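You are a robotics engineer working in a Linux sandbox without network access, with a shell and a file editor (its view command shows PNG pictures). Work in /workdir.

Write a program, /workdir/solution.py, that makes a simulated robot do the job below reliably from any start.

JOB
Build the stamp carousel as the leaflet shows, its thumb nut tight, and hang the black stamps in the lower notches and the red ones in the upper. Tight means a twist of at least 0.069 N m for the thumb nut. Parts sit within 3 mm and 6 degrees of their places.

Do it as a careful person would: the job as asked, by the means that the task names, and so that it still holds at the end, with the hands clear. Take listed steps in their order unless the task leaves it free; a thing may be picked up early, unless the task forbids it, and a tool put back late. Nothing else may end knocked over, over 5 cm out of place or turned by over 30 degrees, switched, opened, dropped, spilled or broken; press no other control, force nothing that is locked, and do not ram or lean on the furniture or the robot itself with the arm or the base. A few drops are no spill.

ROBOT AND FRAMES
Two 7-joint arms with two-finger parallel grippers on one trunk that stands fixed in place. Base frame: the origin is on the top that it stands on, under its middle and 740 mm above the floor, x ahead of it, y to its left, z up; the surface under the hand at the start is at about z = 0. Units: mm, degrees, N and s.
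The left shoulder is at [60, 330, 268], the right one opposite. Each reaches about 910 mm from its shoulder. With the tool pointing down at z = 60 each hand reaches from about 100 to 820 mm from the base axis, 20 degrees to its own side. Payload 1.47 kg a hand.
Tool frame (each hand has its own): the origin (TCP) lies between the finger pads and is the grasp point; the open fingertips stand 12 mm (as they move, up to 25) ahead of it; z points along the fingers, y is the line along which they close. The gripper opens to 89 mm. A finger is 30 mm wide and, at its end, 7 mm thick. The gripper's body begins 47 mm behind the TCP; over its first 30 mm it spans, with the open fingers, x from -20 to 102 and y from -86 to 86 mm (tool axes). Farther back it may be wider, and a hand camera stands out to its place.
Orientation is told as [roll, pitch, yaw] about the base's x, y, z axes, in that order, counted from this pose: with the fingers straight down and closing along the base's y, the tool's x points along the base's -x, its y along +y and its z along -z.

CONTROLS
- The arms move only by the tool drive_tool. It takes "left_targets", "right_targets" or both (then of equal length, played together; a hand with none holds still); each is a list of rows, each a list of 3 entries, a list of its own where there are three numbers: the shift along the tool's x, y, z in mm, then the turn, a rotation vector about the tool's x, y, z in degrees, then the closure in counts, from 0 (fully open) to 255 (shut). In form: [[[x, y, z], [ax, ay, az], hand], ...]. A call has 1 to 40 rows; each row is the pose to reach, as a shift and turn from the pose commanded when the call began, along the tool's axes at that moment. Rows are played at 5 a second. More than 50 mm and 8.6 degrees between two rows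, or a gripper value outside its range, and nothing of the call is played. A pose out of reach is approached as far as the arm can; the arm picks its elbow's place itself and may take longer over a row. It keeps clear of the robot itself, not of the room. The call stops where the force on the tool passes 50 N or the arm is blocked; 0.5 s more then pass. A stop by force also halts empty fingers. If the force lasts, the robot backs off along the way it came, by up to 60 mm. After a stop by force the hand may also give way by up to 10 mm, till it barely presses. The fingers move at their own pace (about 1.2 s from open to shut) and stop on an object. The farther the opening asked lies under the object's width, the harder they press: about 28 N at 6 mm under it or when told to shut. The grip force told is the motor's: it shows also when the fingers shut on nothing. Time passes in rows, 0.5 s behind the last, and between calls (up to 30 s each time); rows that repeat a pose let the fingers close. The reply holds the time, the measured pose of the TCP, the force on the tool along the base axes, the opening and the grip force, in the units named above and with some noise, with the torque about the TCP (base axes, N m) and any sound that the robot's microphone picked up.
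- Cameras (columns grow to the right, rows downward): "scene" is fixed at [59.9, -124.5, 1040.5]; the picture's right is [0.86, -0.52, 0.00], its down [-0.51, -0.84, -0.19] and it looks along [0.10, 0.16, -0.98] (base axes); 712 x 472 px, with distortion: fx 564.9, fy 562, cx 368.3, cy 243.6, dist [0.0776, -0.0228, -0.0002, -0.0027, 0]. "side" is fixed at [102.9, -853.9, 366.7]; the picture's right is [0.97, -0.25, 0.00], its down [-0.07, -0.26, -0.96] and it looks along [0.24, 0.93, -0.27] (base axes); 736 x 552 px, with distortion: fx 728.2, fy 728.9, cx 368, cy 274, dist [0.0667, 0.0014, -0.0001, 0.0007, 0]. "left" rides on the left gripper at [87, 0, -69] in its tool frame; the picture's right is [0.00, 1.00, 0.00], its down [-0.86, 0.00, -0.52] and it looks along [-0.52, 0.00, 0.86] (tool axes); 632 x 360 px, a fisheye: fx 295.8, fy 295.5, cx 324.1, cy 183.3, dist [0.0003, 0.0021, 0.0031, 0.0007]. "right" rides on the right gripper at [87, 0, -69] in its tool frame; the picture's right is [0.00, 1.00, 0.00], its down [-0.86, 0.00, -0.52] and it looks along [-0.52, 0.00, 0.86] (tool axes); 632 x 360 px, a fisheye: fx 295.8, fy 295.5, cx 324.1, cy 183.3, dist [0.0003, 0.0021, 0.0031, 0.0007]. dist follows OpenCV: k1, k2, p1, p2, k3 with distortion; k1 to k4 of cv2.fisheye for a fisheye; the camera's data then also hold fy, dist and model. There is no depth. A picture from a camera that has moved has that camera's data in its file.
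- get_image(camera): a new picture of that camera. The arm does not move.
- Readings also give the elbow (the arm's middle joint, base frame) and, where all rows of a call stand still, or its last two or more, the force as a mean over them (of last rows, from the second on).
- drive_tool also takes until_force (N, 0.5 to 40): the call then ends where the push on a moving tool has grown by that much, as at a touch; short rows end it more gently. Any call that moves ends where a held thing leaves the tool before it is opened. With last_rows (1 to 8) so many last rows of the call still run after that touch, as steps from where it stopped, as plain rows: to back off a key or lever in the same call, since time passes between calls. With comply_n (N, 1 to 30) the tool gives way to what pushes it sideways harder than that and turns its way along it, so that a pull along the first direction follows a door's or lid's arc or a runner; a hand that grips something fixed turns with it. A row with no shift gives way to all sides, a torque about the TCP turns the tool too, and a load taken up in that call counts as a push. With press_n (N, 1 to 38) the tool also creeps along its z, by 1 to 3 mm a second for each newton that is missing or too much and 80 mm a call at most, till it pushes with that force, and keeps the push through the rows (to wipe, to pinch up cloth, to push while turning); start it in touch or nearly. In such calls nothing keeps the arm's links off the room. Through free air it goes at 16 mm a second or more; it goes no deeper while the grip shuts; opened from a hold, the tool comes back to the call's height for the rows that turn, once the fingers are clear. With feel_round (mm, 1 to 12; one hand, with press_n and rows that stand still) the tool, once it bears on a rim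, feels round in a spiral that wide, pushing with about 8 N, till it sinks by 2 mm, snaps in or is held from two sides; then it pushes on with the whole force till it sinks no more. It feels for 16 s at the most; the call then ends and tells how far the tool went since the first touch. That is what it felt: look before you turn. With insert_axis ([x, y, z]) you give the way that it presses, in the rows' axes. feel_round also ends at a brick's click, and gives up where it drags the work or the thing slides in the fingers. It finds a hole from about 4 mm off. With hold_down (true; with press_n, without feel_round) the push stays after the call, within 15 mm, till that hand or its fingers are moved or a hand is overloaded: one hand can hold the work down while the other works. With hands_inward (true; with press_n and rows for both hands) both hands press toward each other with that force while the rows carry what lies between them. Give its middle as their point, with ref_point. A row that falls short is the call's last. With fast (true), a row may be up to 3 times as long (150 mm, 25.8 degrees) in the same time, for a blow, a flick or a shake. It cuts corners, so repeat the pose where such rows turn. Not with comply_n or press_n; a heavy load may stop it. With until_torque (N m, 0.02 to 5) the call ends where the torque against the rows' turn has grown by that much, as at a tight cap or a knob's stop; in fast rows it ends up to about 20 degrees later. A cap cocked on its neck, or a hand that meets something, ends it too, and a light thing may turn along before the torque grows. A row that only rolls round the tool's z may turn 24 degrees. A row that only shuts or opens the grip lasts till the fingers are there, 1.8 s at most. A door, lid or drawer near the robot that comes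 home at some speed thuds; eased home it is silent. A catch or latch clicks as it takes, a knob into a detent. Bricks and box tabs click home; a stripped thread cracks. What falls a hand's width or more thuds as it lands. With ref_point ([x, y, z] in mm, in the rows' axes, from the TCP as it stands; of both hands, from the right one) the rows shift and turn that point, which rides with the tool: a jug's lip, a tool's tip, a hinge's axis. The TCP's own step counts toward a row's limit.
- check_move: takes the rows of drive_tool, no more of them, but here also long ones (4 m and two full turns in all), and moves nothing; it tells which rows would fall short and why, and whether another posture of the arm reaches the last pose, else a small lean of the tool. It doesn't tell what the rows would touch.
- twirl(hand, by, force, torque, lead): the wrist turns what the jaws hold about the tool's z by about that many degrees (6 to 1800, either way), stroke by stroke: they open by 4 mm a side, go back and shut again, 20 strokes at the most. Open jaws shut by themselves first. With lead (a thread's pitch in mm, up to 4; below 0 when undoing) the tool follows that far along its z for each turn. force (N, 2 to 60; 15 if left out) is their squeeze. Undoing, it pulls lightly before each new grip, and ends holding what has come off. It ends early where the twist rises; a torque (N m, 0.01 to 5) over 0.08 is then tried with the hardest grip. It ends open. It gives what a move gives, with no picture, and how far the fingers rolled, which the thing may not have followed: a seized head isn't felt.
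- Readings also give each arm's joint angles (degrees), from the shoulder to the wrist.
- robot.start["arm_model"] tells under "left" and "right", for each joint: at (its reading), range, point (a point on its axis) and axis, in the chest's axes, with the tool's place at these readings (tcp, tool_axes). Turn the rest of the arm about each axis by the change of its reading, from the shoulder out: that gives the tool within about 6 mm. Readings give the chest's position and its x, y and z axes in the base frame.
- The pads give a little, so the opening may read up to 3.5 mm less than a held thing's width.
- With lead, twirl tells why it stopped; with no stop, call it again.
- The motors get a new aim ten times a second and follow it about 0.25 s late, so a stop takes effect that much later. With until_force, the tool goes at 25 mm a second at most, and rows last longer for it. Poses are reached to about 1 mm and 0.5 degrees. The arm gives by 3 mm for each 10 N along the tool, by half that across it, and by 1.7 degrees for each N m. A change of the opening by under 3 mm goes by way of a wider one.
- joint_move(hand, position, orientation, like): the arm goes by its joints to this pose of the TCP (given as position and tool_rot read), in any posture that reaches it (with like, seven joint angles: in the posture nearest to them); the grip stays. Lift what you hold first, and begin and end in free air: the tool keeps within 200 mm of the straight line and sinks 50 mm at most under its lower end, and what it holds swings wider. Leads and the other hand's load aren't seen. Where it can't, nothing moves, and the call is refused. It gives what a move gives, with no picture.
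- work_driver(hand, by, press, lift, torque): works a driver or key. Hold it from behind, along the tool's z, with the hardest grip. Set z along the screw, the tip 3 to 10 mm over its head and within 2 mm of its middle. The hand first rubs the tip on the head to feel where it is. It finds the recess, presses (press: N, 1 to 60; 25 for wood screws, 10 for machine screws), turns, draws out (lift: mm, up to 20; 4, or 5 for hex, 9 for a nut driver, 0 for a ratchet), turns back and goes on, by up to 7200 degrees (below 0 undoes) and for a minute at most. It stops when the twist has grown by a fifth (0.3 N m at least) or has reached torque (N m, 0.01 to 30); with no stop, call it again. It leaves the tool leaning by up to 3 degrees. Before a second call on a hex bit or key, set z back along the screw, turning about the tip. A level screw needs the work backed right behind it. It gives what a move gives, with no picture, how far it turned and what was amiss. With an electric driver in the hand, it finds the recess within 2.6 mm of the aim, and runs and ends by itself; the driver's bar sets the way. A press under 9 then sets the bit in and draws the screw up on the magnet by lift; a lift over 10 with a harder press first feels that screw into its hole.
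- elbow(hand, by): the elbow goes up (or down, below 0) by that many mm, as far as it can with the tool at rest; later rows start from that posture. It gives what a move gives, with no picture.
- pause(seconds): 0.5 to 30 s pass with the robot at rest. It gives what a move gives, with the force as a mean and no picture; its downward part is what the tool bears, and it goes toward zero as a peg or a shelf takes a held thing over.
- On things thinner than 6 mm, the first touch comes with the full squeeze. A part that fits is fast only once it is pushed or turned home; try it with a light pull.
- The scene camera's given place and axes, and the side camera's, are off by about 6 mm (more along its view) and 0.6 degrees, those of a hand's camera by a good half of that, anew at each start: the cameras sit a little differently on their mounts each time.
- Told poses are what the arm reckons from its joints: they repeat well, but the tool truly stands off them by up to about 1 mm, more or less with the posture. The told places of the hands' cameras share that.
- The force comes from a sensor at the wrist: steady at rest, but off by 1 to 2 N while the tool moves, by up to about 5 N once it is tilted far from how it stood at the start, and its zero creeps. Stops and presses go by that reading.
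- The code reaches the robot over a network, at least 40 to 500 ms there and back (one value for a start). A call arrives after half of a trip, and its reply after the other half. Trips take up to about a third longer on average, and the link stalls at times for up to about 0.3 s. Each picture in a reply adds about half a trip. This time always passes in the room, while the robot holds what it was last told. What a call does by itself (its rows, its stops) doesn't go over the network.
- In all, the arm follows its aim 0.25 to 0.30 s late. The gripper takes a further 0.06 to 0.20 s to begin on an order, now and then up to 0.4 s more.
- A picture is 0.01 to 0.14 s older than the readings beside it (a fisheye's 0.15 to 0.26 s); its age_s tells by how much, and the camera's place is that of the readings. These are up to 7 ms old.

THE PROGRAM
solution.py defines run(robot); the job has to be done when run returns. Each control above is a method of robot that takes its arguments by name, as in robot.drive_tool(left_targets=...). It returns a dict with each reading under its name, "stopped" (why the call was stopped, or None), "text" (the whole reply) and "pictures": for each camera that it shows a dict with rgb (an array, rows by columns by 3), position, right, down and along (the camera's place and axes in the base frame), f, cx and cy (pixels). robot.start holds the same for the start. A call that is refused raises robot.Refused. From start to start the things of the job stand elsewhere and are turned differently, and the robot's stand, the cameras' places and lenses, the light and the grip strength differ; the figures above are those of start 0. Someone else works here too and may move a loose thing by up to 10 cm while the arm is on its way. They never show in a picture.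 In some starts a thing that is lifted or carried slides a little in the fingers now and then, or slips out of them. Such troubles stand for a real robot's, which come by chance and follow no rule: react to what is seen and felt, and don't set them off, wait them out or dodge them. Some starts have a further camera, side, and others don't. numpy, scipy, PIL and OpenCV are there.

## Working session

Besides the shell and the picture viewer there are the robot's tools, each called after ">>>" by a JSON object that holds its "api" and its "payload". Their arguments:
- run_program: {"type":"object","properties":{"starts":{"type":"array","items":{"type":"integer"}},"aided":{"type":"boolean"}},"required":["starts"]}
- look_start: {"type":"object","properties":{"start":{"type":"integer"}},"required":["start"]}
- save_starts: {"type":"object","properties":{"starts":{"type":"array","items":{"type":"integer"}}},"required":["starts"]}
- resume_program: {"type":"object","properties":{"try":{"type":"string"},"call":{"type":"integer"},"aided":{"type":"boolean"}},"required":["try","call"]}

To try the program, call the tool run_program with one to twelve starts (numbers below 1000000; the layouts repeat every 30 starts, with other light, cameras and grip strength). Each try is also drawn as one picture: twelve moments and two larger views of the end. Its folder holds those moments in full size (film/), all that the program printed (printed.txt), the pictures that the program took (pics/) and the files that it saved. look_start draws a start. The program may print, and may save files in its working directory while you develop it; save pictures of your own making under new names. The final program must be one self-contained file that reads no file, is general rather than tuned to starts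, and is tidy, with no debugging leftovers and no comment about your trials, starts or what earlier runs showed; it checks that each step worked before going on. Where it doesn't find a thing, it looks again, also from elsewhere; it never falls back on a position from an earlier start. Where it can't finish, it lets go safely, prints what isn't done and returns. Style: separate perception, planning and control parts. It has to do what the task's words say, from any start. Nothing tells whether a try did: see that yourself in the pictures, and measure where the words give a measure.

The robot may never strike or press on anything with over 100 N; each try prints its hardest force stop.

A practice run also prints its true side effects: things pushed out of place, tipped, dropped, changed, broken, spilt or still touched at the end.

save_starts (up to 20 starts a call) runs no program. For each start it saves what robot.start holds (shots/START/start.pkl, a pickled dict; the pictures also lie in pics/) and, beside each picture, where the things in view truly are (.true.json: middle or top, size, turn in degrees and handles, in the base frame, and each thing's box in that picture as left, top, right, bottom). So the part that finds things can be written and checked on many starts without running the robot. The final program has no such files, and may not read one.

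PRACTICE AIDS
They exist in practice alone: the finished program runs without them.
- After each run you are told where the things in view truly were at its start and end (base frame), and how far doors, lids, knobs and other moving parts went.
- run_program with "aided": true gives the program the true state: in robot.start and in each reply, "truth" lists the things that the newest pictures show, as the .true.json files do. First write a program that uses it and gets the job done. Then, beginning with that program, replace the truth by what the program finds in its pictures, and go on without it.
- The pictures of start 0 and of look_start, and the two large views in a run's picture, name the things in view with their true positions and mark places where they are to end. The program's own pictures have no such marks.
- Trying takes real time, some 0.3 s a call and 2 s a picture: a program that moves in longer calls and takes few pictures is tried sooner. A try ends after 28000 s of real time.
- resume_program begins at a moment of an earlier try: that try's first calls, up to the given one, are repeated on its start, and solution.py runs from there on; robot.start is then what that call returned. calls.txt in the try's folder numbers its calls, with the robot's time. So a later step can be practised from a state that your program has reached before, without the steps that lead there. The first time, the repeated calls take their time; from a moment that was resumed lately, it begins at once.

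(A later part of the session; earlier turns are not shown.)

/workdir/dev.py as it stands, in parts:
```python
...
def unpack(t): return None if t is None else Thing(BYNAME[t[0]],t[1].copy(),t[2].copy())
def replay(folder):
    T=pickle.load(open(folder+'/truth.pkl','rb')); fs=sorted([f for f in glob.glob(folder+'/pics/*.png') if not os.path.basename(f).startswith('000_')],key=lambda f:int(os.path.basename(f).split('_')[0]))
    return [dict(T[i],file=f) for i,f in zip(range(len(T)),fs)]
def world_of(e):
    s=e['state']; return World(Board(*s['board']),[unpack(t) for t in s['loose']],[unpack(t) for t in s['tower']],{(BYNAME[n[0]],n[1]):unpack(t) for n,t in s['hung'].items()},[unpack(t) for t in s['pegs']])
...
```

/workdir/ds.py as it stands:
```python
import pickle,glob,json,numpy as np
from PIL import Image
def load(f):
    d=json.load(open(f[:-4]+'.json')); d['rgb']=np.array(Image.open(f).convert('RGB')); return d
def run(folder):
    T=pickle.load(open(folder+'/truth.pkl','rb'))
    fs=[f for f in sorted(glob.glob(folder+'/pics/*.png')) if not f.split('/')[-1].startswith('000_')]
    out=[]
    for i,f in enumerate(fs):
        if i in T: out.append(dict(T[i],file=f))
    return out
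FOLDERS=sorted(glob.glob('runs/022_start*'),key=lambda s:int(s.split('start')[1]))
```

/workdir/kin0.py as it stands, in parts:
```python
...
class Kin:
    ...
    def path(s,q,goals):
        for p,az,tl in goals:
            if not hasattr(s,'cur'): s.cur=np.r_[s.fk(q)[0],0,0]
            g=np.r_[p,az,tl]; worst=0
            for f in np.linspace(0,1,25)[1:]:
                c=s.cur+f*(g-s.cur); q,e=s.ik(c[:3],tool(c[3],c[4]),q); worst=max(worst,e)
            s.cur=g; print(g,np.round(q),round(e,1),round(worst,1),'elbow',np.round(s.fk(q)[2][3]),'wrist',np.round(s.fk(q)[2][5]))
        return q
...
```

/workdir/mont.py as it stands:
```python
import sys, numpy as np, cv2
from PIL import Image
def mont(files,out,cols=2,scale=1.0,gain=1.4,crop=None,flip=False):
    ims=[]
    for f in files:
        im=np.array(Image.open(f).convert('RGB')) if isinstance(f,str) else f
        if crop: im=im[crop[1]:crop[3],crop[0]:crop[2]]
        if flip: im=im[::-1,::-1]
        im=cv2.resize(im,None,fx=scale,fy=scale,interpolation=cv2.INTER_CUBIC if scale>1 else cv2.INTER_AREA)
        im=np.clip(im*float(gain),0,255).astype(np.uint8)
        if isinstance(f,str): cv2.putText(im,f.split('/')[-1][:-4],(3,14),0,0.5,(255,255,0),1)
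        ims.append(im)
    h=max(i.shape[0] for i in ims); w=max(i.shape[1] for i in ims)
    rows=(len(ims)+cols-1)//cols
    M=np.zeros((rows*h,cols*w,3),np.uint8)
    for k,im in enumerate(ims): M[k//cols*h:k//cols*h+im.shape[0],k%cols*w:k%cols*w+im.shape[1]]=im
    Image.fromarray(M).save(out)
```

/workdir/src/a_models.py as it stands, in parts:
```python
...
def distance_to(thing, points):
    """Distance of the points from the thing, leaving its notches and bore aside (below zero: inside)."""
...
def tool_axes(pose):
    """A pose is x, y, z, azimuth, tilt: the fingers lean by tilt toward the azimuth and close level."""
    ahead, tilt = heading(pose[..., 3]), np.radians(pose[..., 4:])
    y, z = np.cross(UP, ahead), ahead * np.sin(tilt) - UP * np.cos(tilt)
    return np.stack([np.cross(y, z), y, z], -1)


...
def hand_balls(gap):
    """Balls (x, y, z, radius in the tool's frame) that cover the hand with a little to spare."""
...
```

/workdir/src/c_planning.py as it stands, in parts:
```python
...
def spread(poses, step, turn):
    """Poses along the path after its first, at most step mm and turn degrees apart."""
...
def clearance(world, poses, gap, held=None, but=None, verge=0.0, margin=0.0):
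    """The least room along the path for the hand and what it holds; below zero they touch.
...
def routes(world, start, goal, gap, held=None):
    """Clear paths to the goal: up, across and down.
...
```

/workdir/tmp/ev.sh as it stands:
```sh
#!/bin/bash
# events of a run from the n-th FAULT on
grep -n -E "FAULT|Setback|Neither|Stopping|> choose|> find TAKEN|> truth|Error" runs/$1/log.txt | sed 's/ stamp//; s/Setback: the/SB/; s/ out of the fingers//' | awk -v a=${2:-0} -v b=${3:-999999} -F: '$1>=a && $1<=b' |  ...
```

```bash
cd /workdir && cat dev.py; cat tmp/t55.py; for s in 133 135 138 141; do echo == $s; tmp/ev.sh 032_start$s | head -30; done
```

```text
import sys,pickle,json,os,glob,time; sys.path.insert(0,'/workdir')
for _f in sorted(glob.glob('/workdir/src/[a-e]_*.py')): exec(compile(open(_f).read(),_f,'exec'))
import ds
from mont import mont
np.set_printoptions(precision=2,suppress=True,linewidth=200)
SH={'foot':FOOT,'sleeve':SLEEVE,'large':LARGE_DISC,'small':SMALL_DISC,'nut':NUT,'black':BLACK_STAMP,'red':RED_STAMP}
def things(T):
    out=[]
    for t in T:
        s=[v for k,v in SH.items() if k in t['name']][0]
        if t['tilt']>3: continue
        out.append(Thing(s,np.array([*t['centre'][:2],t['foot_top_z'][0]],float),leaning(t['yaw'],0)))
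    return out
def draw(view,W,scale=2,gain=1.3):
    im=cv2.resize(np.clip(view.rgb*gain,0,255).astype(np.uint8),None,fx=scale,fy=scale,interpolation=cv2.INTER_CUBIC)
    col=[(0,255,0),(255,0,255),(0,255,255),(0,0,255),(255,255,0),(255,255,255),(255,128,0)]
    for t in W:
        P,N,M=visible_outline(t,view,[o for o in W if o is not t])
        for u,m in zip((view.project(P)+.5)*scale-.5,M):
            if abs(u).max()<5000: cv2.circle(im,tuple((u*16).astype(int)),10,col[m],-1,cv2.LINE_AA,4)
    return im
R0=np.diag([-1.,1.,-1.])
def toolpose(e):
    l=e['last']; s=e['cam']
    return np.array(l[s+'_position'],float),Rotation.from_euler('xyz',l[s+'_tool_rot'],degrees=True).as_matrix()@R0,l[s+'_finger_gap']
_W={}
def woff(e):
    k=(e['file'].split('/pics')[0],e['cam'])
    if k not in _W:
        w=[]
        for x in ds.run(k[0]):
            if x['cam']==k[1]:
                p,R,g=toolpose(x); w.append(np.array(json.load(open(x['file'][:-4]+'.json'))['position'])-p-R@[86.68,0,-69.3])
        _W[k]=np.median(w,0)
    return _W[k]

def finger_corners_old(gap):
    tip = np.interp(gap, [30, 45, 65, 89], [25, 23, 19, 12])
    finger = [(x, gap / 2 + y, tip - z) for x in (-15, 15) for y, z in ((-0.5, -1.5), (9, -1.5), (-0.5, 60), (19, 40))]
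    link = [(x, gap / 2 + y, tip - z) for x in (-15, 18) for y, z in ((3, 45), (19, 45), (0, 80), (55, 80))]
    return [np.array(c)*[1,s,1] for c in (finger,link) for s in (-1,1)]
_B={};_C={}
def board_of(folder):
    if folder not in _B: _B[folder]=find_board(View(ds.load(ds.run(folder)[0]['file'])))
    return _B[folder]
def mkview(e,mount=np.zeros(6),bal=True):
    d=ds.load(e['file']); folder=e['file'].split('/pics')[0]
    if e['cam']!='scene': d['position']=d['position']-woff(e)
    v=View(d); v.shift(mount)
    if e['cam']!='scene':
        p,R,g=toolpose(e)
        for c in finger_corners(g): v.block(p+c@R.T)
    if bal:
        k=folder,e['cam']
        if k not in _C: _C[k]=mkview([x for x in ds.run(folder) if x['cam']==e['cam']][0],bal=False).colour_of(board_of(folder))
        v.balance(_C[k])
    return v
finger_corners=finger_hulls
BYNAME={s.name:s for s in (*PARTS,PEG)}
def unpack(t): return None if t is None else Thing(BYNAME[t[0]],t[1].copy(),t[2].copy())
def replay(folder):
    T=pickle.load(open(folder+'/truth.pkl','rb')); fs=sorted([f for f in glob.glob(folder+'/pics/*.png') if not os.path.basename(f).startswith('000_')],key=lambda f:int(os.path.basename(f).split('_')[0]))
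    return [dict(T[i],file=f) for i,f in zip(range(len(T)),fs)]
def world_of(e):
    s=e['state']; return World(Board(*s['board']),[unpack(t) for t in s['loose']],[unpack(t) for t in s['tower']],{(BYNAME[n[0]],n[1]):unpack(t) for n,t in s['hung'].items()},[unpack(t) for t in s['pegs']])
def pose_of(e):
    r=e['state']['arms'][e['cam']]['reply']; s=e['cam']
    return np.array(r[s+'_position'],float),Rotation.from_euler('xyz',r[s+'_tool_rot'],degrees=True).as_matrix()*[-1,1,-1],r[s+'_finger_gap']
def view_of(e,cal=None):
    a=(cal or e)['state']['arms'][e['cam']]; c=HandCamera.__new__(HandCamera); c.eye,c.axes,c.board_colour=a['eye'],a['axes'],a['white']
    return c.view(ds.load(e['file']),*pose_of(e),Board(*e['state']['board']))
def held_of(e):
    h=unpack(e['state']['arms'][e['cam']]['held']); return h and h.carried(*pose_of(e)[:2])
def truthing(t):
    """thing from truth incl. tilted; lean azimuth guessed from yaw"""
    s=[v for k,v in SH.items() if k in t['name']][0]
    ax=leaning(t['yaw'],t['tilt']); return Thing(s,np.array(t['centre'],float)-ax[:,2]*s.height/2,ax)
def crop(v,p,half=50,size=240,W=(),gain=1.3):
    u=v.project(np.array(p,float)); r=max(12,int(half*v.focal[0]/norm(np.array(p)-v.eye))); sc=size/(2*r)
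    M=np.array([[sc,0,size/2-sc*u[0]],[0,sc,size/2-sc*u[1]]]); im=cv2.warpAffine(np.clip(v.rgb*gain,0,255).astype(np.uint8),M,(size,size),flags=cv2.INTER_CUBIC)
    col=[(0,255,0),(255,0,255),(0,255,255),(0,0,255),(255,255,0),(255,255,255),(255,128,0),(0,128,255)]
    for t in W:
        P,N,Mt=visible_outline(t,v,[o for o in W if o is not t])
        for q,m in zip(v.project(P)@M[:,:2].T+M[:,2],Mt):
            if abs(q).max()<5000: cv2.circle(im,tuple((q*16).astype(int)),10,col[m],-1,cv2.LINE_AA,4)
    return im
def visible(v,p,m=25):
    u=v.project(np.array(p,float)); h,w=v.rgb.shape[:2]
    return m<u[0]<w-m and m<u[1]<h-m and not v.blocked[int(u[1]),int(u[0])] and ((np.array(p)-v.eye)@v.axes)[2]>0
def world_now(E,i):
    """world at image i, with the table mask recomputed by the present code"""
    w=world_of(E[i]); b=w.board; at=(norm(MAP)<130)&(MAP[...,0]>-30); bare=(b.verge<0)|at
    b.verge=MAP_STEP*(distance_transform_edt(~bare)-distance_transform_edt(bare)); return w
def tours(E):
    """groups of consecutive take_stock looks at one centre"""
    out=[]
    for i,e in enumerate(E):
        if e['tag'].endswith('take_stock>looks'):
            p=pose_of(e)[0]
            if out and out[-1][-1]==i-1 and len(out[-1])<3 and (norm(pose_of(E[i-1])[0]-p)<5 or abs(p[2]-190)<5 and abs(pose_of(E[i-1])[0][2]-190)<5): out[-1].append(i)
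            else: out.append([i])
    return out
import sys; sys.path.insert(0,"."); from dev import *
for r in ('runs/031_start112','runs/031_start120','runs/031_start121'):
    E=replay(r)
    for i,e in enumerate(E):
        if e['tag']=='hang>sight_load':
            w=world_of(e); held=unpack(e['state']['arms']['right']['held'])
            L=open(r+'/log.txt').read().split('\n'); k=[j for j,l in enumerate(L) if l.startswith(f"{e['n']} IMAGE")][0]
            P=[np.array(l.split(' F ')[0].split()[-1].split(','),float) for l in L[k-14:k] if ' r drive' in l]
            goal=P[-1]; start=[p for p in P if abs(p[2]-122)<3][-1]
            if held.shape is BLACK_STAMP: continue
            t0=time.time(); R=list(itertools.islice(routes(w,start,goal,24,held),8))
            print(held.shape.name[:3],start.round(),goal.round(),[(round(x[0][2]),round(norm(np.diff(x,axis=0)[:,:3]).sum())) for x in R[:5]],f'{time.time()-t0:.1f}s')
== 133
1:FAULT modes
60:  > choose sleeve 367,87,40 lean 0 az 0 az 250 tilt 40 h 47 open 45  way 0,0,40
72:SB sleeve slipped.
84:  > find TAKEN 0.85 367,86,40 sleev e=-0.1,-0.2,-0.5
86:  > truth []
99:  > choose sleeve 367,86,40 lean 0 az 0 az 250 tilt 40 h 47 open 45  way 0,0,40
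135:  > choose large disc 308,225,17 lean 0 az 0 az 240 tilt 35 h 12 open 45  way 0,0,40
185:  > choose sleeve 177,280,40 lean 0 az 0 az 205 tilt 40 h 47 open 45  way 0,0,40
218:  > choose small disc 206,107,17 lean 0 az 0 az 255 tilt 5 h 13 open 45  way 0,0,40
269:  > choose thumb nut 178,211,25 lean 0 az 0 az -215 tilt 0 h 28 open 52  way 0,0,40
325:  > choose thumb nut 281,-21,217 lean 0 az 0 az -110 tilt 0 h 28 open 52  way 0,0,40
382:  > choose black 359,-144,41 lean 0 az 0 az -180 tilt 15 h 56 open 45  way 0,0,40
401:FAULT drop black hang>travel 4
403:SB black slipped.
425:  > find TAKEN 0.80 373,-104,41 black e=0.2,-0.1,-0.4
427:  > truth []
442:  > choose black 373,-104,41 lean 0 az 0 az -180 tilt 15 h 56 open 45  way 0,0,40
478:  > choose black 209,-149,41 lean 0 az 0 az -180 tilt 15 h 56 open 45  way 0,0,40
497:FAULT drop black hang>travel 5
499:SB black slipped.
520:  > find TAKEN 0.72 122,-136,15 black e=-1.8,0.2,-4.2 l105/105
527:  > truth [('black', [124.0, -136.0, 19.0], 105, -97.0)]
541:  > choose black 286,-206,41 lean 0 az 0 az -180 tilt 15 h 56 open 45  way 0,0,40
577:  > choose black 363,-264,41 lean 0 az 0 az -180 tilt 15 h 56 open 45  way 0,0,40
614:  > choose black 213,-269,41 lean 0 az 0 az -180 tilt 15 h 56 open 45  way 0,0,40
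633:FAULT drop black hang>travel 22
635:SB black slipped.
792:  > find TAKEN 0.60 86,4,13 black e=-0.3,-0.3,-1.7 l98/97
800:  > truth [('black', [124.0, -136.0, 19.0], 105, -97.0), ('black', [86.0, 4.0, 15.0], 97, 60.0)]
813:  > choose black 290,-326,41 lean 0 az 0 az -180 tilt 15 h 56 open 45  way 0,0,40
== 135
1:FAULT modes
60:  > choose sleeve 383,89,40 lean 0 az 0 az 250 tilt 40 h 47 open 45  way 0,0,40
93:  > choose large disc 332,230,17 lean 0 az 0 az 240 tilt 35 h 12 open 45  way 0,0,40
140:  > choose sleeve 204,294,40 lean 0 az 0 az 235 tilt 40 h 47 open 45  way 0,0,40
173:  > choose small disc 224,119,17 lean 0 az 0 az 255 tilt 5 h 13 open 45  way 0,0,40
192:SB small disc slipped.
206:  > find TAKEN 0.96 223,121,16 small e=0.2,-0.2,-1.2 y0.2
217:  > truth []
231:  > choose small disc 223,121,16 lean 0 az 0 az 255 tilt 5 h 13 open 45  way 0,0,40
282:  > choose thumb nut 201,224,25 lean 0 az 0 az -215 tilt 0 h 28 open 52  way 0,0,40
302:SB thumb nut slipped.
316:  > find TAKEN 0.74 243,113,25 thumb e=-0.3,0.3,-0.8
326:  > truth []
341:  > choose thumb nut 243,113,25 lean 0 az 0 az -215 tilt 0 h 28 open 52  way 0,0,40
393:  > choose thumb nut 290,-13,217 lean 0 az 0 az -110 tilt 0 h 28 open 52  way 0,0,40
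451:  > choose black 211,-136,41 lean 0 az 0 az -180 tilt 15 h 56 open 45  way 0,0,40
487:  > choose black 361,-140,41 lean 0 az 0 az -180 tilt 15 h 56 open 45  way 0,0,40
523:  > choose black 285,-198,41 lean 0 az 0 az -180 tilt 15 h 56 open 45  way 0,0,40
542:FAULT drop black hang>travel 14
544:SB black slipped.
565:  > find TAKEN 0.79 170,-117,41 black e=0.2,0.2,-0.4
567:  > truth []
581:  > choose black 170,-117,41 lean 0 az 0 az -180 tilt 15 h 56 open 45  way 0,0,40
617:  > choose black 208,-256,41 lean 0 az 0 az -180 tilt 15 h 56 open 45  way 0,0,40
637:SB black slipped.
658:  > find TAKEN 0.73 191,-85,41 black e=0.4,0.1,-0.4
660:  > truth []
674:  > choose black 191,-85,41 lean 0 az 0 az -270 tilt 15 h 56 open 45  way 0,0,40
693:SB black slipped.
713:  > find TAKEN 0.82 246,-97,20 black e=0.6,0.3,-2.6 l93/97
== 138
1:FAULT modes
60:  > choose sleeve 372,88,40 lean 0 az 0 az 250 tilt 40 h 47 open 45  way 0,0,40
92:  > choose large disc 314,227,17 lean 0 az 0 az 240 tilt 35 h 12 open 45  way 0,0,40
142:  > choose sleeve 183,283,40 lean 0 az 0 az 205 tilt 40 h 47 open 45  way 0,0,40
175:  > choose small disc 212,109,17 lean 0 az 0 az 255 tilt 5 h 13 open 45  way 0,0,40
232:  > choose thumb nut 184,213,25 lean 0 az 0 az -215 tilt 0 h 28 open 52  way 0,0,40
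282:  > choose thumb nut 285,-19,217 lean 0 az 0 az -110 tilt 0 h 28 open 52  way 0,0,40
339:  > choose black 363,-142,41 lean 0 az 0 az -180 tilt 15 h 56 open 45  way 0,0,40
363:FAULT drop black hang>slide_home 1
365:SB black slipped.
387:  > find TAKEN 0.77 402,70,19 black e=0.6,0.3,0.4 l92/87
393:  > truth [('black', [401.0, 70.0, 19.0], 87, 83.0)]
408:  > choose black 213,-145,41 lean 0 az 0 az -180 tilt 15 h 56 open 45  way 0,0,40
444:  > choose black 290,-204,41 lean 0 az 0 az -180 tilt 15 h 56 open 45  way 0,0,40
463:FAULT drop black hang>travel 29
465:SB black slipped.
485:  > find TAKEN 0.76 383,38,41 black e=0.2,1.2,-0.4
487:  > truth [('black', [401.0, 70.0, 19.0], 87, 83.0)]
501:  > choose black 383,38,41 lean 0 az 0 az -180 tilt 15 h 56 open 45  way 0,0,40
537:  > choose black 366,-262,41 lean 0 az 0 az -180 tilt 15 h 56 open 45  way 0,0,40
556:FAULT drop black hang>travel 14
558:SB black slipped.
570:  > find TAKEN 0.72 441,-142,36 black e=0.2,1.0,-0.2 l14/14
572:  > truth [('black', [401.0, 70.0, 19.0], 87, 83.0), ('black', [441.0, -143.0, 36.0], 14, -79.0)]
586:  > choose black 216,-266,41 lean 0 az 0 az -180 tilt 15 h 56 open 45  way 0,0,40
623:  > choose black 293,-324,41 lean 0 az 0 az -180 tilt 15 h 56 open 45  way 0,0,40
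642:FAULT drop black hang>travel 10
644:SB black slipped.
655:  > find TAKEN 0.67 131,-244,16 black e=0.2,1.2,-2.4 l105/104
660:  > truth [('black', [131.0, -245.0, 18.0], 104, 138.0), ('black', [401.0, 70.0, 19.0], 87, 83.0), ('black', [441.0, -143.0, 36.0], 14, -79.0)]
== 141
1:FAULT mode stack
60:  > choose sleeve 409,89,40 lean 0 az 0 az 250 tilt 40 h 47 open 45  way 0,0,40
74:FAULT drop sleeve stack>lower_onto_post 3
76:SB sleeve slipped.
101:  > choose sleeve 320,-17,58 lean 0 az 0 az 250 tilt 40 h 47 open 45  way 0,0,40
108:  > truth []
122:  > choose large disc 353,228,17 lean 0 az 0 az 240 tilt 35 h 12 open 45  way 0,0,40
170:  > choose sleeve 224,287,40 lean 0 az 0 az 235 tilt 40 h 47 open 45  way 0,0,40
184:FAULT drop sleeve stack>lower_onto_post 1
186:SB sleeve slipped.
213:  > choose sleeve 320,-17,142 lean 0 az 0 az 250 tilt 40 h 47 open 45  way 0,0,40
220:  > truth []
235:  > choose small disc 249,112,17 lean 0 az 0 az 255 tilt 5 h 13 open 45  way 0,0,40
286:  > choose thumb nut 223,217,25 lean 0 az 0 az -215 tilt 0 h 28 open 52  way 0,0,40
305:FAULT drop thumb nut stack>travel 14
307:SB thumb nut slipped.
318:  > find TAKEN 0.87 202,159,18 thumb e=-1.2,0.2,-3.7 l72/71
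325:  > truth [('thumb', [203.0, 159.0, 22.0], 71, -18.0)]
337:  > choose thumb nut 202,159,18 lean 72 az -100 None
341:  > choose thumb nut 202,159,18 lean 72 az -100 az -100 tilt -30 h 28 open 52  way 0,0,40
398:  > find TAKEN 0.83 288,179,25 thumb e=-1.9,0.1,-0.8
409:  > truth []
424:  > choose thumb nut 288,179,25 lean 0 az 0 az -215 tilt 0 h 28 open 52  way 0,0,40
474:  > choose thumb nut 319,-16,217 lean 0 az 0 az -110 tilt 0 h 28 open 52  way 0,0,40
532:  > choose black 245,-142,41 lean 0 az 0 az -180 tilt 15 h 56 open 45  way 0,0,40
568:  > choose black 395,-141,41 lean 0 az 0 az -180 tilt 15 h 56 open 45  way 0,0,40
592:FAULT drop black hang>slide_home 1
594:SB black slipped.
615:  > find TAKEN 0.72 302,130,21 black e=-1.5,1.7,-2.5 l98/97
621:  > truth [('black', [303.0, 128.0, 23.0], 97, 34.0)]
```

```bash
cd /workdir && k=$(grep -n "IMAGE 165 " runs/032_start141/log.txt | cut -d: -f1); sed -n "$((k-12)),$((k+45))p" runs/032_start141/log.txt | cut -c1-200
```

```text
  # slide_home red s e=-0.9,0.7,-0.4 | red s e=-0.8,0.1,-0.4
1061 1716.2 r drive 372.2,-17.2,329.9,-184.0,15.4 F -0.1,0.2,0.3 Tz 0.01 g 40.0 q 31,2,9,97,10,92,43 
1062 1718.2 r joint 246.0,-203.1,330.1,-180.2,9.8 F 0.1,-0.1,0.5 Tz 0.0 g 40.0 q 26,-42,2,134,6,97,28 
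1064 1720.0 r drive 246.1,-202.8,330.2,-180.2,9.8 F -0.1,0.2,0.3 Tz 0.01 g 44.9 q 26,-42,2,134,6,97,28 
1065 1720.9 r drive 247.2,-202.5,330.1,-179.7,10.4 F -0.2,0.1,0.2 Tz 0.01 g 44.9 q 27,-42,2,134,6,97,28 
  > choose red stamp 246,-203,41 lean 0 az 0 az -180 tilt 15 h 56 open 45  way 0,0,40
1066 1722.3 r drive 245.4,-201.6,183.0,-180.1,10.0 F -0.3,0.5,0.7 Tz 0.02 g 44.9 q 27,-42,2,158,7,72,26 
1068 IMAGE 164 hang>fetch>pick
   score confirm red s 0.93
   score confirm red s 0.93
  # confirm red s e=-0.8,0.9,-0.4
1069 1724.8 r drive 248.6,-203.0,121.5,-180.0,15.2 F -0.2,0.2,0.4 Tz 0.0 g 44.9 q 27,-29,1,161,8,62,23 
1071 IMAGE 165 hang>fetch>pick
   score confirm red s 0.94
   score confirm red s 0.93
  # confirm red s e=-0.8,0.6,-0.4
1072 1728.6 r drive until_force=5 248.0,-201.9,82.2,-179.9,15.1 F 0.2,0.7,0.5 Tz 0.03 g 44.9 q 27,-23,1,164,9,52,22 
1074 IMAGE 166 hang>fetch>pick
   score confirm red s 0.84
   score confirm red s 0.90
  # confirm red s e=-0.9,0.6,-0.4
1075 1730.9 r drive until_force=5 247.9,-202.0,82.3,-180.0,15.1 F 0.1,0.1,0.4 Tz 0.01 g 44.9 q 27,-23,1,164,10,52,21 
1076 1733.3 r drive 247.9,-202.0,82.3,-180.0,15.1 F 0.0,0.0,0.5 Tz 0.01 g 24.0 q 27,-23,1,164,10,52,21 
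1077 1734.6 r drive 247.7,-202.3,122.5,-180.0,15.1 F 0.0,0.5,0.1 Tz 0.02 g 24.0 q 27,-30,1,161,9,62,22 
1079 1740.1 r drive 181.3,48.6,120.5,-131.0,15.1 F -0.6,0.0,0.4 Tz 0.02 g 24.0 q 49,6,21,127,3,61,19 
1080 1745.4 r drive 325.1,70.1,220.8,-93.8,14.9 F -1.2,0.9,0.1 Tz 0.01 g 24.0 q 41,14,21,100,-11,81,-21 
1082 IMAGE 167 hang>sight_load
   score sight_load red s 0.45
  # sight_load red s e=-1.1,-3.5,-0.7 l0/9
1083 1747.8 r drive 325.2,69.5,221.5,-93.9,15.2 F 0.5,-0.1,-5.1 Tz -0.01 g 24.0 q 41,14,20,100,-11,81,-21 
1084 1749.1 r drive until_force=2.5 324.6,64.1,223.3,-93.8,15.4 F -0.5,0.6,-3.4 Tz 0.01 g 24.0 q 41,13,21,101,-11,81,-21 STOP
1085 1750.2 r drive until_force=2.5 324.5,62.5,223.5,-93.8,15.4 F -0.6,0.5,-2.6 Tz 0.01 g 24.0 q 41,13,21,101,-11,81,-22 STOP
1086 1751.3 r drive until_force=2.5 324.4,62.0,223.5,-93.9,15.4 F -0.7,0.6,-1.7 Tz 0.0 g 24.0 q 41,13,21,101,-11,81,-22 STOP
1087 1752.2 r drive 324.2,64.2,223.1,-93.8,15.5 F -1.2,-0.3,-1.1 Tz -0.01 g 24.0 q 41,13,21,101,-11,81,-22 
1088 1754.5 r drive until_force=2.5 321.2,24.3,220.6,-93.8,14.9 F -0.7,0.0,-1.9 Tz 0.0 g 24.0 q 38,6,20,110,-9,78,-25 
1089 1755.5 r drive until_force=2.5 320.9,25.0,221.5,-93.9,14.9 F -1.1,-0.1,-2.8 Tz 0.02 g 24.0 q 38,6,20,110,-9,78,-25 STOP
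1090 1756.5 r drive until_force=2.5 320.6,25.1,222.6,-93.9,14.9 F -0.5,0.3,-2.2 Tz -0.01 g 24.0 q 38,6,20,110,-9,78,-25 STOP
1091 1759.1 r drive 320.3,25.2,223.2,-93.8,14.9 F -2.4,0.9,0.6 Tz 0.05 g 40.0 q 38,6,20,110,-9,78,-25 
1092 1760.4 r drive 322.7,38.6,274.3,-93.8,14.9 F 0.0,0.0,0.8 Tz 0.0 g 39.6 q 39,6,21,100,-9,87,-25 
1094 IMAGE 168 hang>slide_home
   score stamp_in red s 0.00
Setback: the red stamp does not show in its notch.
1096 1764.3 r drive 322.6,38.9,274.5,-93.7,14.8 F 0.1,0.0,0.3 Tz 0.0 g 51.6 q 39,6,21,100,-9,87,-25 
1098 1765.8 r drive 322.1,39.4,329.4,-93.7,14.8 F 0.3,-0.4,0.0 Tz -0.02 g 51.6 q 39,7,21,91,-9,96,-26 
1099 1767.7 r drive 322.0,39.4,330.3,-93.7,14.8 F 0.4,-0.2,0.3 Tz -0.01 g 88.8 q 39,7,21,91,-9,96,-26 
1100 1769.1 r joint 322.3,39.0,329.9,-109.9,-9.9 F -0.1,0.1,0.0 Tz -0.01 g 88.8 q 51,-13,2,116,4,67,-18 
1102 1771.2 r drive 322.9,38.3,289.7,-110.3,-10.1 F -0.4,0.1,0.0 Tz -0.01 g 88.8 q 51,-13,2,123,4,60,-18 
1104 IMAGE 169 recover>take_stock>take_stock>looks
1106 1776.4 r drive 322.7,39.3,290.6,-189.9,-10.1 F 0.0,-0.3,0.9 Tz 0.01 g 88.8 q 42,-8,16,117,-8,68,70 
1108 IMAGE 170 recover>take_stock>take_stock>looks
1110 1781.8 r drive 323.1,39.4,289.9,-269.9,-10.0 F 0.0,0.0,0.4 Tz 0.0 g 88.8 q 39,2,19,103,-6,84,149 
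1112 IMAGE 171 recover>take_stock>take_stock>looks
   score fit_carousel large 0.08
   score fit_carousel large 0.09
   score stamp_in black 0.05
   score stamp_in black 0.06
   score stamp_in black 0.09
   score stamp_in black 0.01
```

```bash
cd /workdir && export OMP_NUM_THREADS=1 && cat mont.py && cat > tmp/t60.py <<'EOF'
import sys; sys.path.insert(0,"."); from dev import *
r=sys.argv[1]; idx=list(map(int,sys.argv[2:]))
E=replay('runs/'+r)
ims=[cv2.imread(E[i]['file']) for i in idx]
for im,i in zip(ims,idx): cv2.putText(im,f"{i} {E[i]['tag']}",(5,15),0,0.5,(0,255,0),1)
while len(ims)%2: ims.append(ims[0]*0)
cv2.imwrite('tmp/o.png',np.vstack([np.hstack(ims[k:k+2]) for k in range(0,len(ims),2)]))
EOF
python3 tmp/t60.py 032_start141 165 166 167 168
```

```text
import sys, numpy as np, cv2
from PIL import Image
def mont(files,out,cols=2,scale=1.0,gain=1.4,crop=None,flip=False):
    ims=[]
    for f in files:
        im=np.array(Image.open(f).convert('RGB')) if isinstance(f,str) else f
        if crop: im=im[crop[1]:crop[3],crop[0]:crop[2]]
        if flip: im=im[::-1,::-1]
        im=cv2.resize(im,None,fx=scale,fy=scale,interpolation=cv2.INTER_CUBIC if scale>1 else cv2.INTER_AREA)
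        im=np.clip(im*float(gain),0,255).astype(np.uint8)
        if isinstance(f,str): cv2.putText(im,f.split('/')[-1][:-4],(3,14),0,0.5,(255,255,0),1)
        ims.append(im)
    h=max(i.shape[0] for i in ims); w=max(i.shape[1] for i in ims)
    rows=(len(ims)+cols-1)//cols
    M=np.zeros((rows*h,cols*w,3),np.uint8)
    for k,im in enumerate(ims): M[k//cols*h:k//cols*h+im.shape[0],k%cols*w:k%cols*w+im.shape[1]]=im
    Image.fromarray(M).save(out)
```

View /workdir/tmp/o.png

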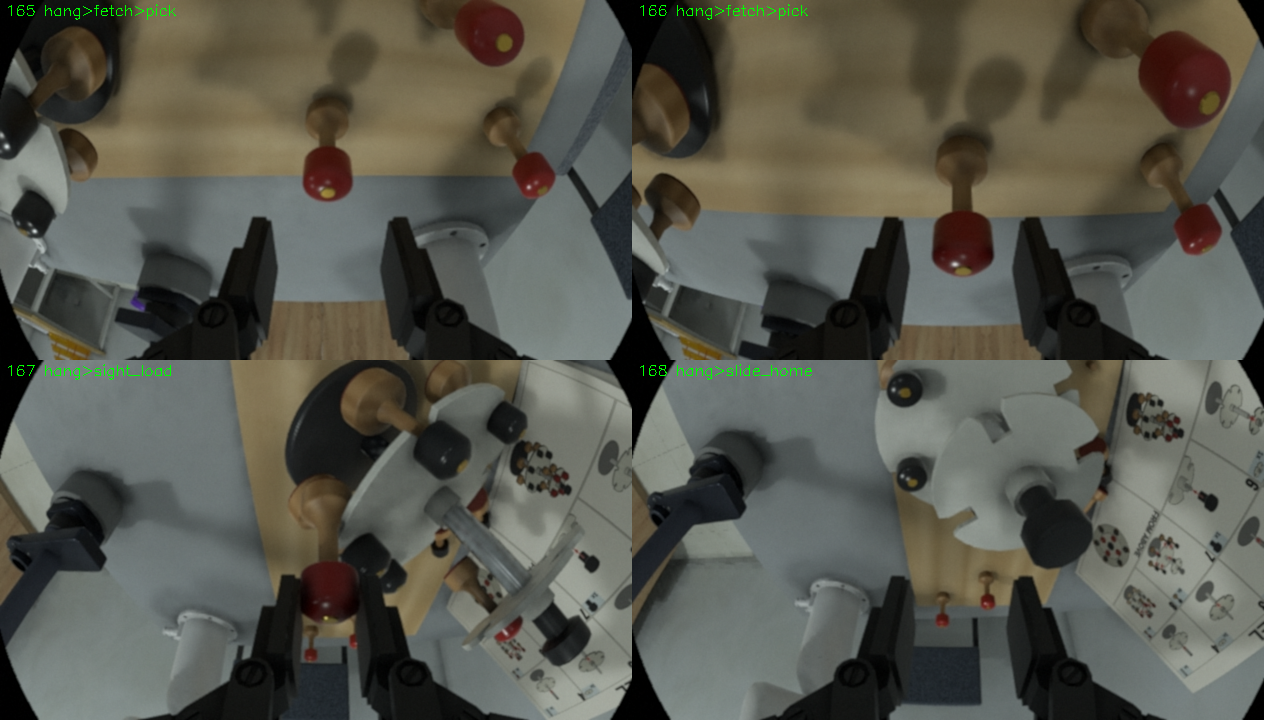

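```bash
cd /workdir && export OMP_NUM_THREADS=1 && cat > tmp/t61.py <<'EOF'
import sys; sys.path.insert(0,"."); from dev import *
E=replay('runs/032_start141')
for i in (163,166,167,168,169):
    print(i,[(x['name'][:5],x['centre'],x['tilt']) for x in E[i]['truth'] if x['name'][:4] in('foot','larg','smal','thum') or x['name'].startswith('red') or 'foot' in x['name']])
w=world_of(E[166]); print(w.post,[ (k[0].name,k[1],t.origin.round()) for k,t in w.hung.items()])
held=unpack(E[167]['state']['arms']['right']['held'])
start=np.array([247.7,-202.3,122.5,-180.0,15.1]); goal=np.array([325.1,70.1,220.8,-93.8,14.9])
for R in itertools.islice(routes(w,start,goal,24,held),2):
    print(np.array(R).round(), clearance(w,R,24,held))
EOF
python3 tmp/t61.py
```

```text
163 [('carou', [320.0, -14.0, 107.0], 0), ('large', [320.0, -13.0, 100.0], 0), ('small', [320.0, -14.0, 183.0], 0), ('red r', [247.0, -203.0, 41.0], 0), ('red r', [247.0, -323.0, 41.0], 0), ('red r', [357.0, -16.0, 165.0], 0), ('red r', [322.0, -262.0, 41.0], 0), ('thumb', [320.0, -14.0, 209.0], 0)]
166 [('carou', [320.0, -14.0, 107.0], 0), ('large', [320.0, -13.0, 100.0], 0), ('small', [320.0, -14.0, 183.0], 0), ('red r', [247.0, -203.0, 41.0], 0), ('red r', [247.0, -323.0, 41.0], 0), ('red r', [357.0, -16.0, 165.0], 0), ('red r', [322.0, -262.0, 41.0], 0), ('thumb', [320.0, -14.0, 209.0], 0)]
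167 [('carou', [402.0, 49.0, 124.0], 36), ('large', [399.0, 50.0, 117.0], 36), ('small', [445.0, 35.0, 185.0], 36), ('red r', [326.0, 72.0, 174.0], 9), ('red r', [274.0, -321.0, 41.0], 0), ('red r', [432.0, 1.0, 163.0], 36), ('red r', [353.0, -265.0, 41.0], 0), ('thumb', [459.0, 29.0, 206.0], 36)]
168 [('carou', [343.0, 53.0, 117.0], 11), ('large', [342.0, 52.0, 109.0], 11), ('small', [355.0, 60.0, 191.0], 11), ('red r', [273.0, -10.0, 24.0], 83), ('red r', [274.0, -321.0, 41.0], 0), ('red r', [492.0, -110.0, 19.0], 88), ('red r', [353.0, -265.0, 41.0], 0), ('thumb', [359.0, 63.0, 217.0], 11)]
169 [('carou', [343.0, 51.0, 116.0], 10), ('large', [342.0, 50.0, 109.0], 10), ('small', [355.0, 57.0, 191.0], 10), ('red r', [273.0, -10.0, 23.0], 87), ('red r', [274.0, -321.0, 41.0], 0), ('red r', [492.0, -110.0, 19.0], 88), ('red r', [353.0, -265.0, 41.0], 0), ('thumb', [359.0, 59.0, 217.0], 10)]
[319.51 -13.37   8.  ] [('large disc', 1, array([324.,  54.,  49.])), ('large disc', 2, array([263.,  25.,  49.])), ('large disc', 0, array([381.,  16.,  49.])), ('large disc', 3, array([258., -42.,  49.])), ('large disc', 5, array([376., -52.,  49.])), ('large disc', 4, array([314., -81.,  49.])), ('small disc', 0, array([356., -15., 132.]))]
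[[ 248. -202.  182. -180.   15.]
 [ 248. -202.  182. -180.   15.]
 [ 248. -202.  182. -180.   15.]
 [ 188. -150.  182. -168.   15.]
 [ 156.  -81.  182. -155.   15.]
 [ 155.  -11.  182. -143.   15.]
 [ 181.   48.  182. -131.   15.]
 [ 225.   89.  182. -118.   15.]
 [ 275.  114.  182. -106.   15.]
 [ 329.  121.  182.  -94.   15.]
 [ 327.  101.  182.  -94.   15.]
 [ 327.  101.  182.  -94.   15.]
 [ 327.  101.  221.  -94.   15.]
 [ 325.   70.  221.  -94.   15.]] 14.734108919795112
[[ 248. -202.  182. -180.   15.]
 [ 248. -202.  182. -180.   15.]
 [ 248. -202.  182. -180.   15.]
 [ 332. -204.  182. -169.   15.]
 [ 405. -172.  182. -158.   15.]
 [ 455. -115.  182. -148.   15.]
 [ 474.  -47.  182. -137.   15.]
 [ 463.   18.  182. -126.   15.]
 [ 429.   69.  182. -115.   15.]
 [ 384.  105.  182. -105.   15.]
 [ 329.  121.  182.  -94.   15.]
 [ 327.  101.  182.  -94.   15.]
 [ 327.  101.  182.  -94.   15.]
 [ 327.  101.  221.  -94.   15.]
 [ 325.   70.  221.  -94.   15.]] 14.734108919795112
```

```bash
cd /workdir && export OMP_NUM_THREADS=1 && cat > tmp/t61.py <<'EOF'
import sys; sys.path.insert(0,"."); from dev import *
E=replay('runs/032_start141')
w=world_of(E[167])
held=unpack(E[167]['state']['arms']['right']['held'])
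start=np.array([247.7,-202.3,122.5,-180.0,15.1]); goal=np.array([325.1,70.1,220.8,-93.8,14.9])
for R in itertools.islice(routes(w,start,goal,24,held),1):
    print(np.array(R).round(), clearance(w,R,24,held))
    for p in spread(R,25,10):
        balls=hand_balls(24); P=p[:3]+balls[:,:3]@tool_axes(p).T
        d=np.min([distance_to(t,P)-balls[:,3] for t in w.carousel],axis=0); k=d.argmin()
        print(p.round(), d[k].round(1), balls[k])
EOF
python3 tmp/t61.py; grep -n "1079\|1080" runs/032_start141/calls.txt | head -5 | cut -c1-600; ls runs/032_start141 runs/032_start141/film
```

```text
[[ 248. -202.  122. -180.   15.]
 [ 248. -202.  122. -180.   15.]
 [ 248. -202.  122. -180.   15.]
 [ 188. -150.  122. -168.   15.]
 [ 156.  -81.  122. -155.   15.]
 [ 155.  -11.  122. -143.   15.]
 [ 181.   48.  122. -131.   15.]
 [ 225.   89.  122. -118.   15.]
 [ 275.  114.  122. -106.   15.]
 [ 329.  121.  122.  -94.   15.]
 [ 327.  101.  122.  -94.   15.]
 [ 327.  101.  122.  -94.   15.]
 [ 327.  101.  221.  -94.   15.]
 [ 325.   70.  221.  -94.   15.]] 1.7842078768883312
[ 248. -202.  122. -180.   15.] 76.7 [  0. -48. -66.  24.]
[ 248. -202.  122. -180.   15.] 76.7 [  0. -48. -66.  24.]
[ 233. -189.  122. -177.   15.] 71.6 [  0. -48. -66.  24.]
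[ 218. -176.  122. -174.   15.] 70.0 [  0. -48. -66.  24.]
[ 203. -163.  122. -171.   15.] 55.8 [ 87.   0. -69.  22.]
[ 188. -150.  122. -168.   15.] 45.7 [ 87.   0. -69.  22.]
[ 180. -132.  122. -165.   15.] 28.8 [ 87.   0. -69.  22.]
[ 172. -115.  122. -162.   15.] 14.4 [ 87.   0. -69.  22.]
[ 164.  -98.  122. -158.   15.] 5.4 [ 87.   0. -69.  22.]
[ 156.  -81.  122. -155.   15.] 3.6 [ 87.   0. -69.  22.]
[ 156.  -58.  122. -151.   15.] 2.9 [ 87.   0. -69.  22.]
[ 155.  -35.  122. -147.   15.] 13.5 [ 87.   0. -69.  22.]
[ 155.  -11.  122. -143.   15.] 32.1 [ 87.   0. -69.  22.]
[ 164.    9.  122. -139.   15.] 37.4 [  0.  48. -66.  24.]
[ 172.   28.  122. -135.   15.] 29.2 [  0.  48. -66.  24.]
[ 181.   48.  122. -131.   15.] 27.0 [  0.  48. -66.  24.]
[ 195.   62.  122. -127.   15.] 22.6 [  0.  48. -66.  24.]
[ 210.   76.  122. -123.   15.] 23.8 [  0.  48. -66.  24.]
[ 225.   89.  122. -118.   15.] 30.3 [  0.  48. -66.  24.]
[ 241.   97.  122. -114.   15.] 28.5 [-9.  15.5 19.   6. ]
[ 258.  106.  122. -110.   15.] 26.7 [-9.  15.5 19.   6. ]
[ 275.  114.  122. -106.   15.] 28.2 [-9.  15.5 19.   6. ]
[ 293.  116.  122. -102.   15.] 27.4 [-9.  15.5 19.   6. ]
[311. 119. 122. -98.  15.] 29.8 [-9.  15.5 19.   6. ]
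[329. 121. 122. -94.  15.] 35.2 [ -9.  -15.5  19.    6. ]
[327. 101. 122. -94.  15.] 16.4 [ -9.  -15.5  19.    6. ]
[327. 101. 122. -94.  15.] 16.4 [ -9.  -15.5  19.    6. ]
[327. 101. 147. -94.  15.] 26.8 [ -9.  -15.5  19.    6. ]
[327. 101. 172. -94.  15.] 43.7 [ -9.  -15.5  19.    6. ]
[327. 101. 196. -94.  15.] 45.2 [ -9.  -15.5  19.    6. ]
[327. 101. 221. -94.  15.] 51.8 [ -9.  -15.5  19.    6. ]
[326.  85. 221. -94.  15.] 38.9 [ -9.  -15.5  19.    6. ]
[325.  70. 221. -94.  15.] 28.1 [ -9.  -15.5  19.    6. ]
634:634 1079.5 s joint_move
635:635 1079.6 s check_move
1079:1079 1729.8 s get_image
1080:1080 1730.9 s drive_tool
runs/032_start141:
calls.txt
film
film.png
log.txt
pics
printed.txt
solution.py
truth.pkl

runs/032_start141/film:
00_0s.png
01_72s.png
02_120s.png
03_240s.png
04_462s.png
05_710s.png
06_979s.png
07_1340s.png
08_1838s.png
09_2399s.png
10_2661s.png
11_3071s.png
```

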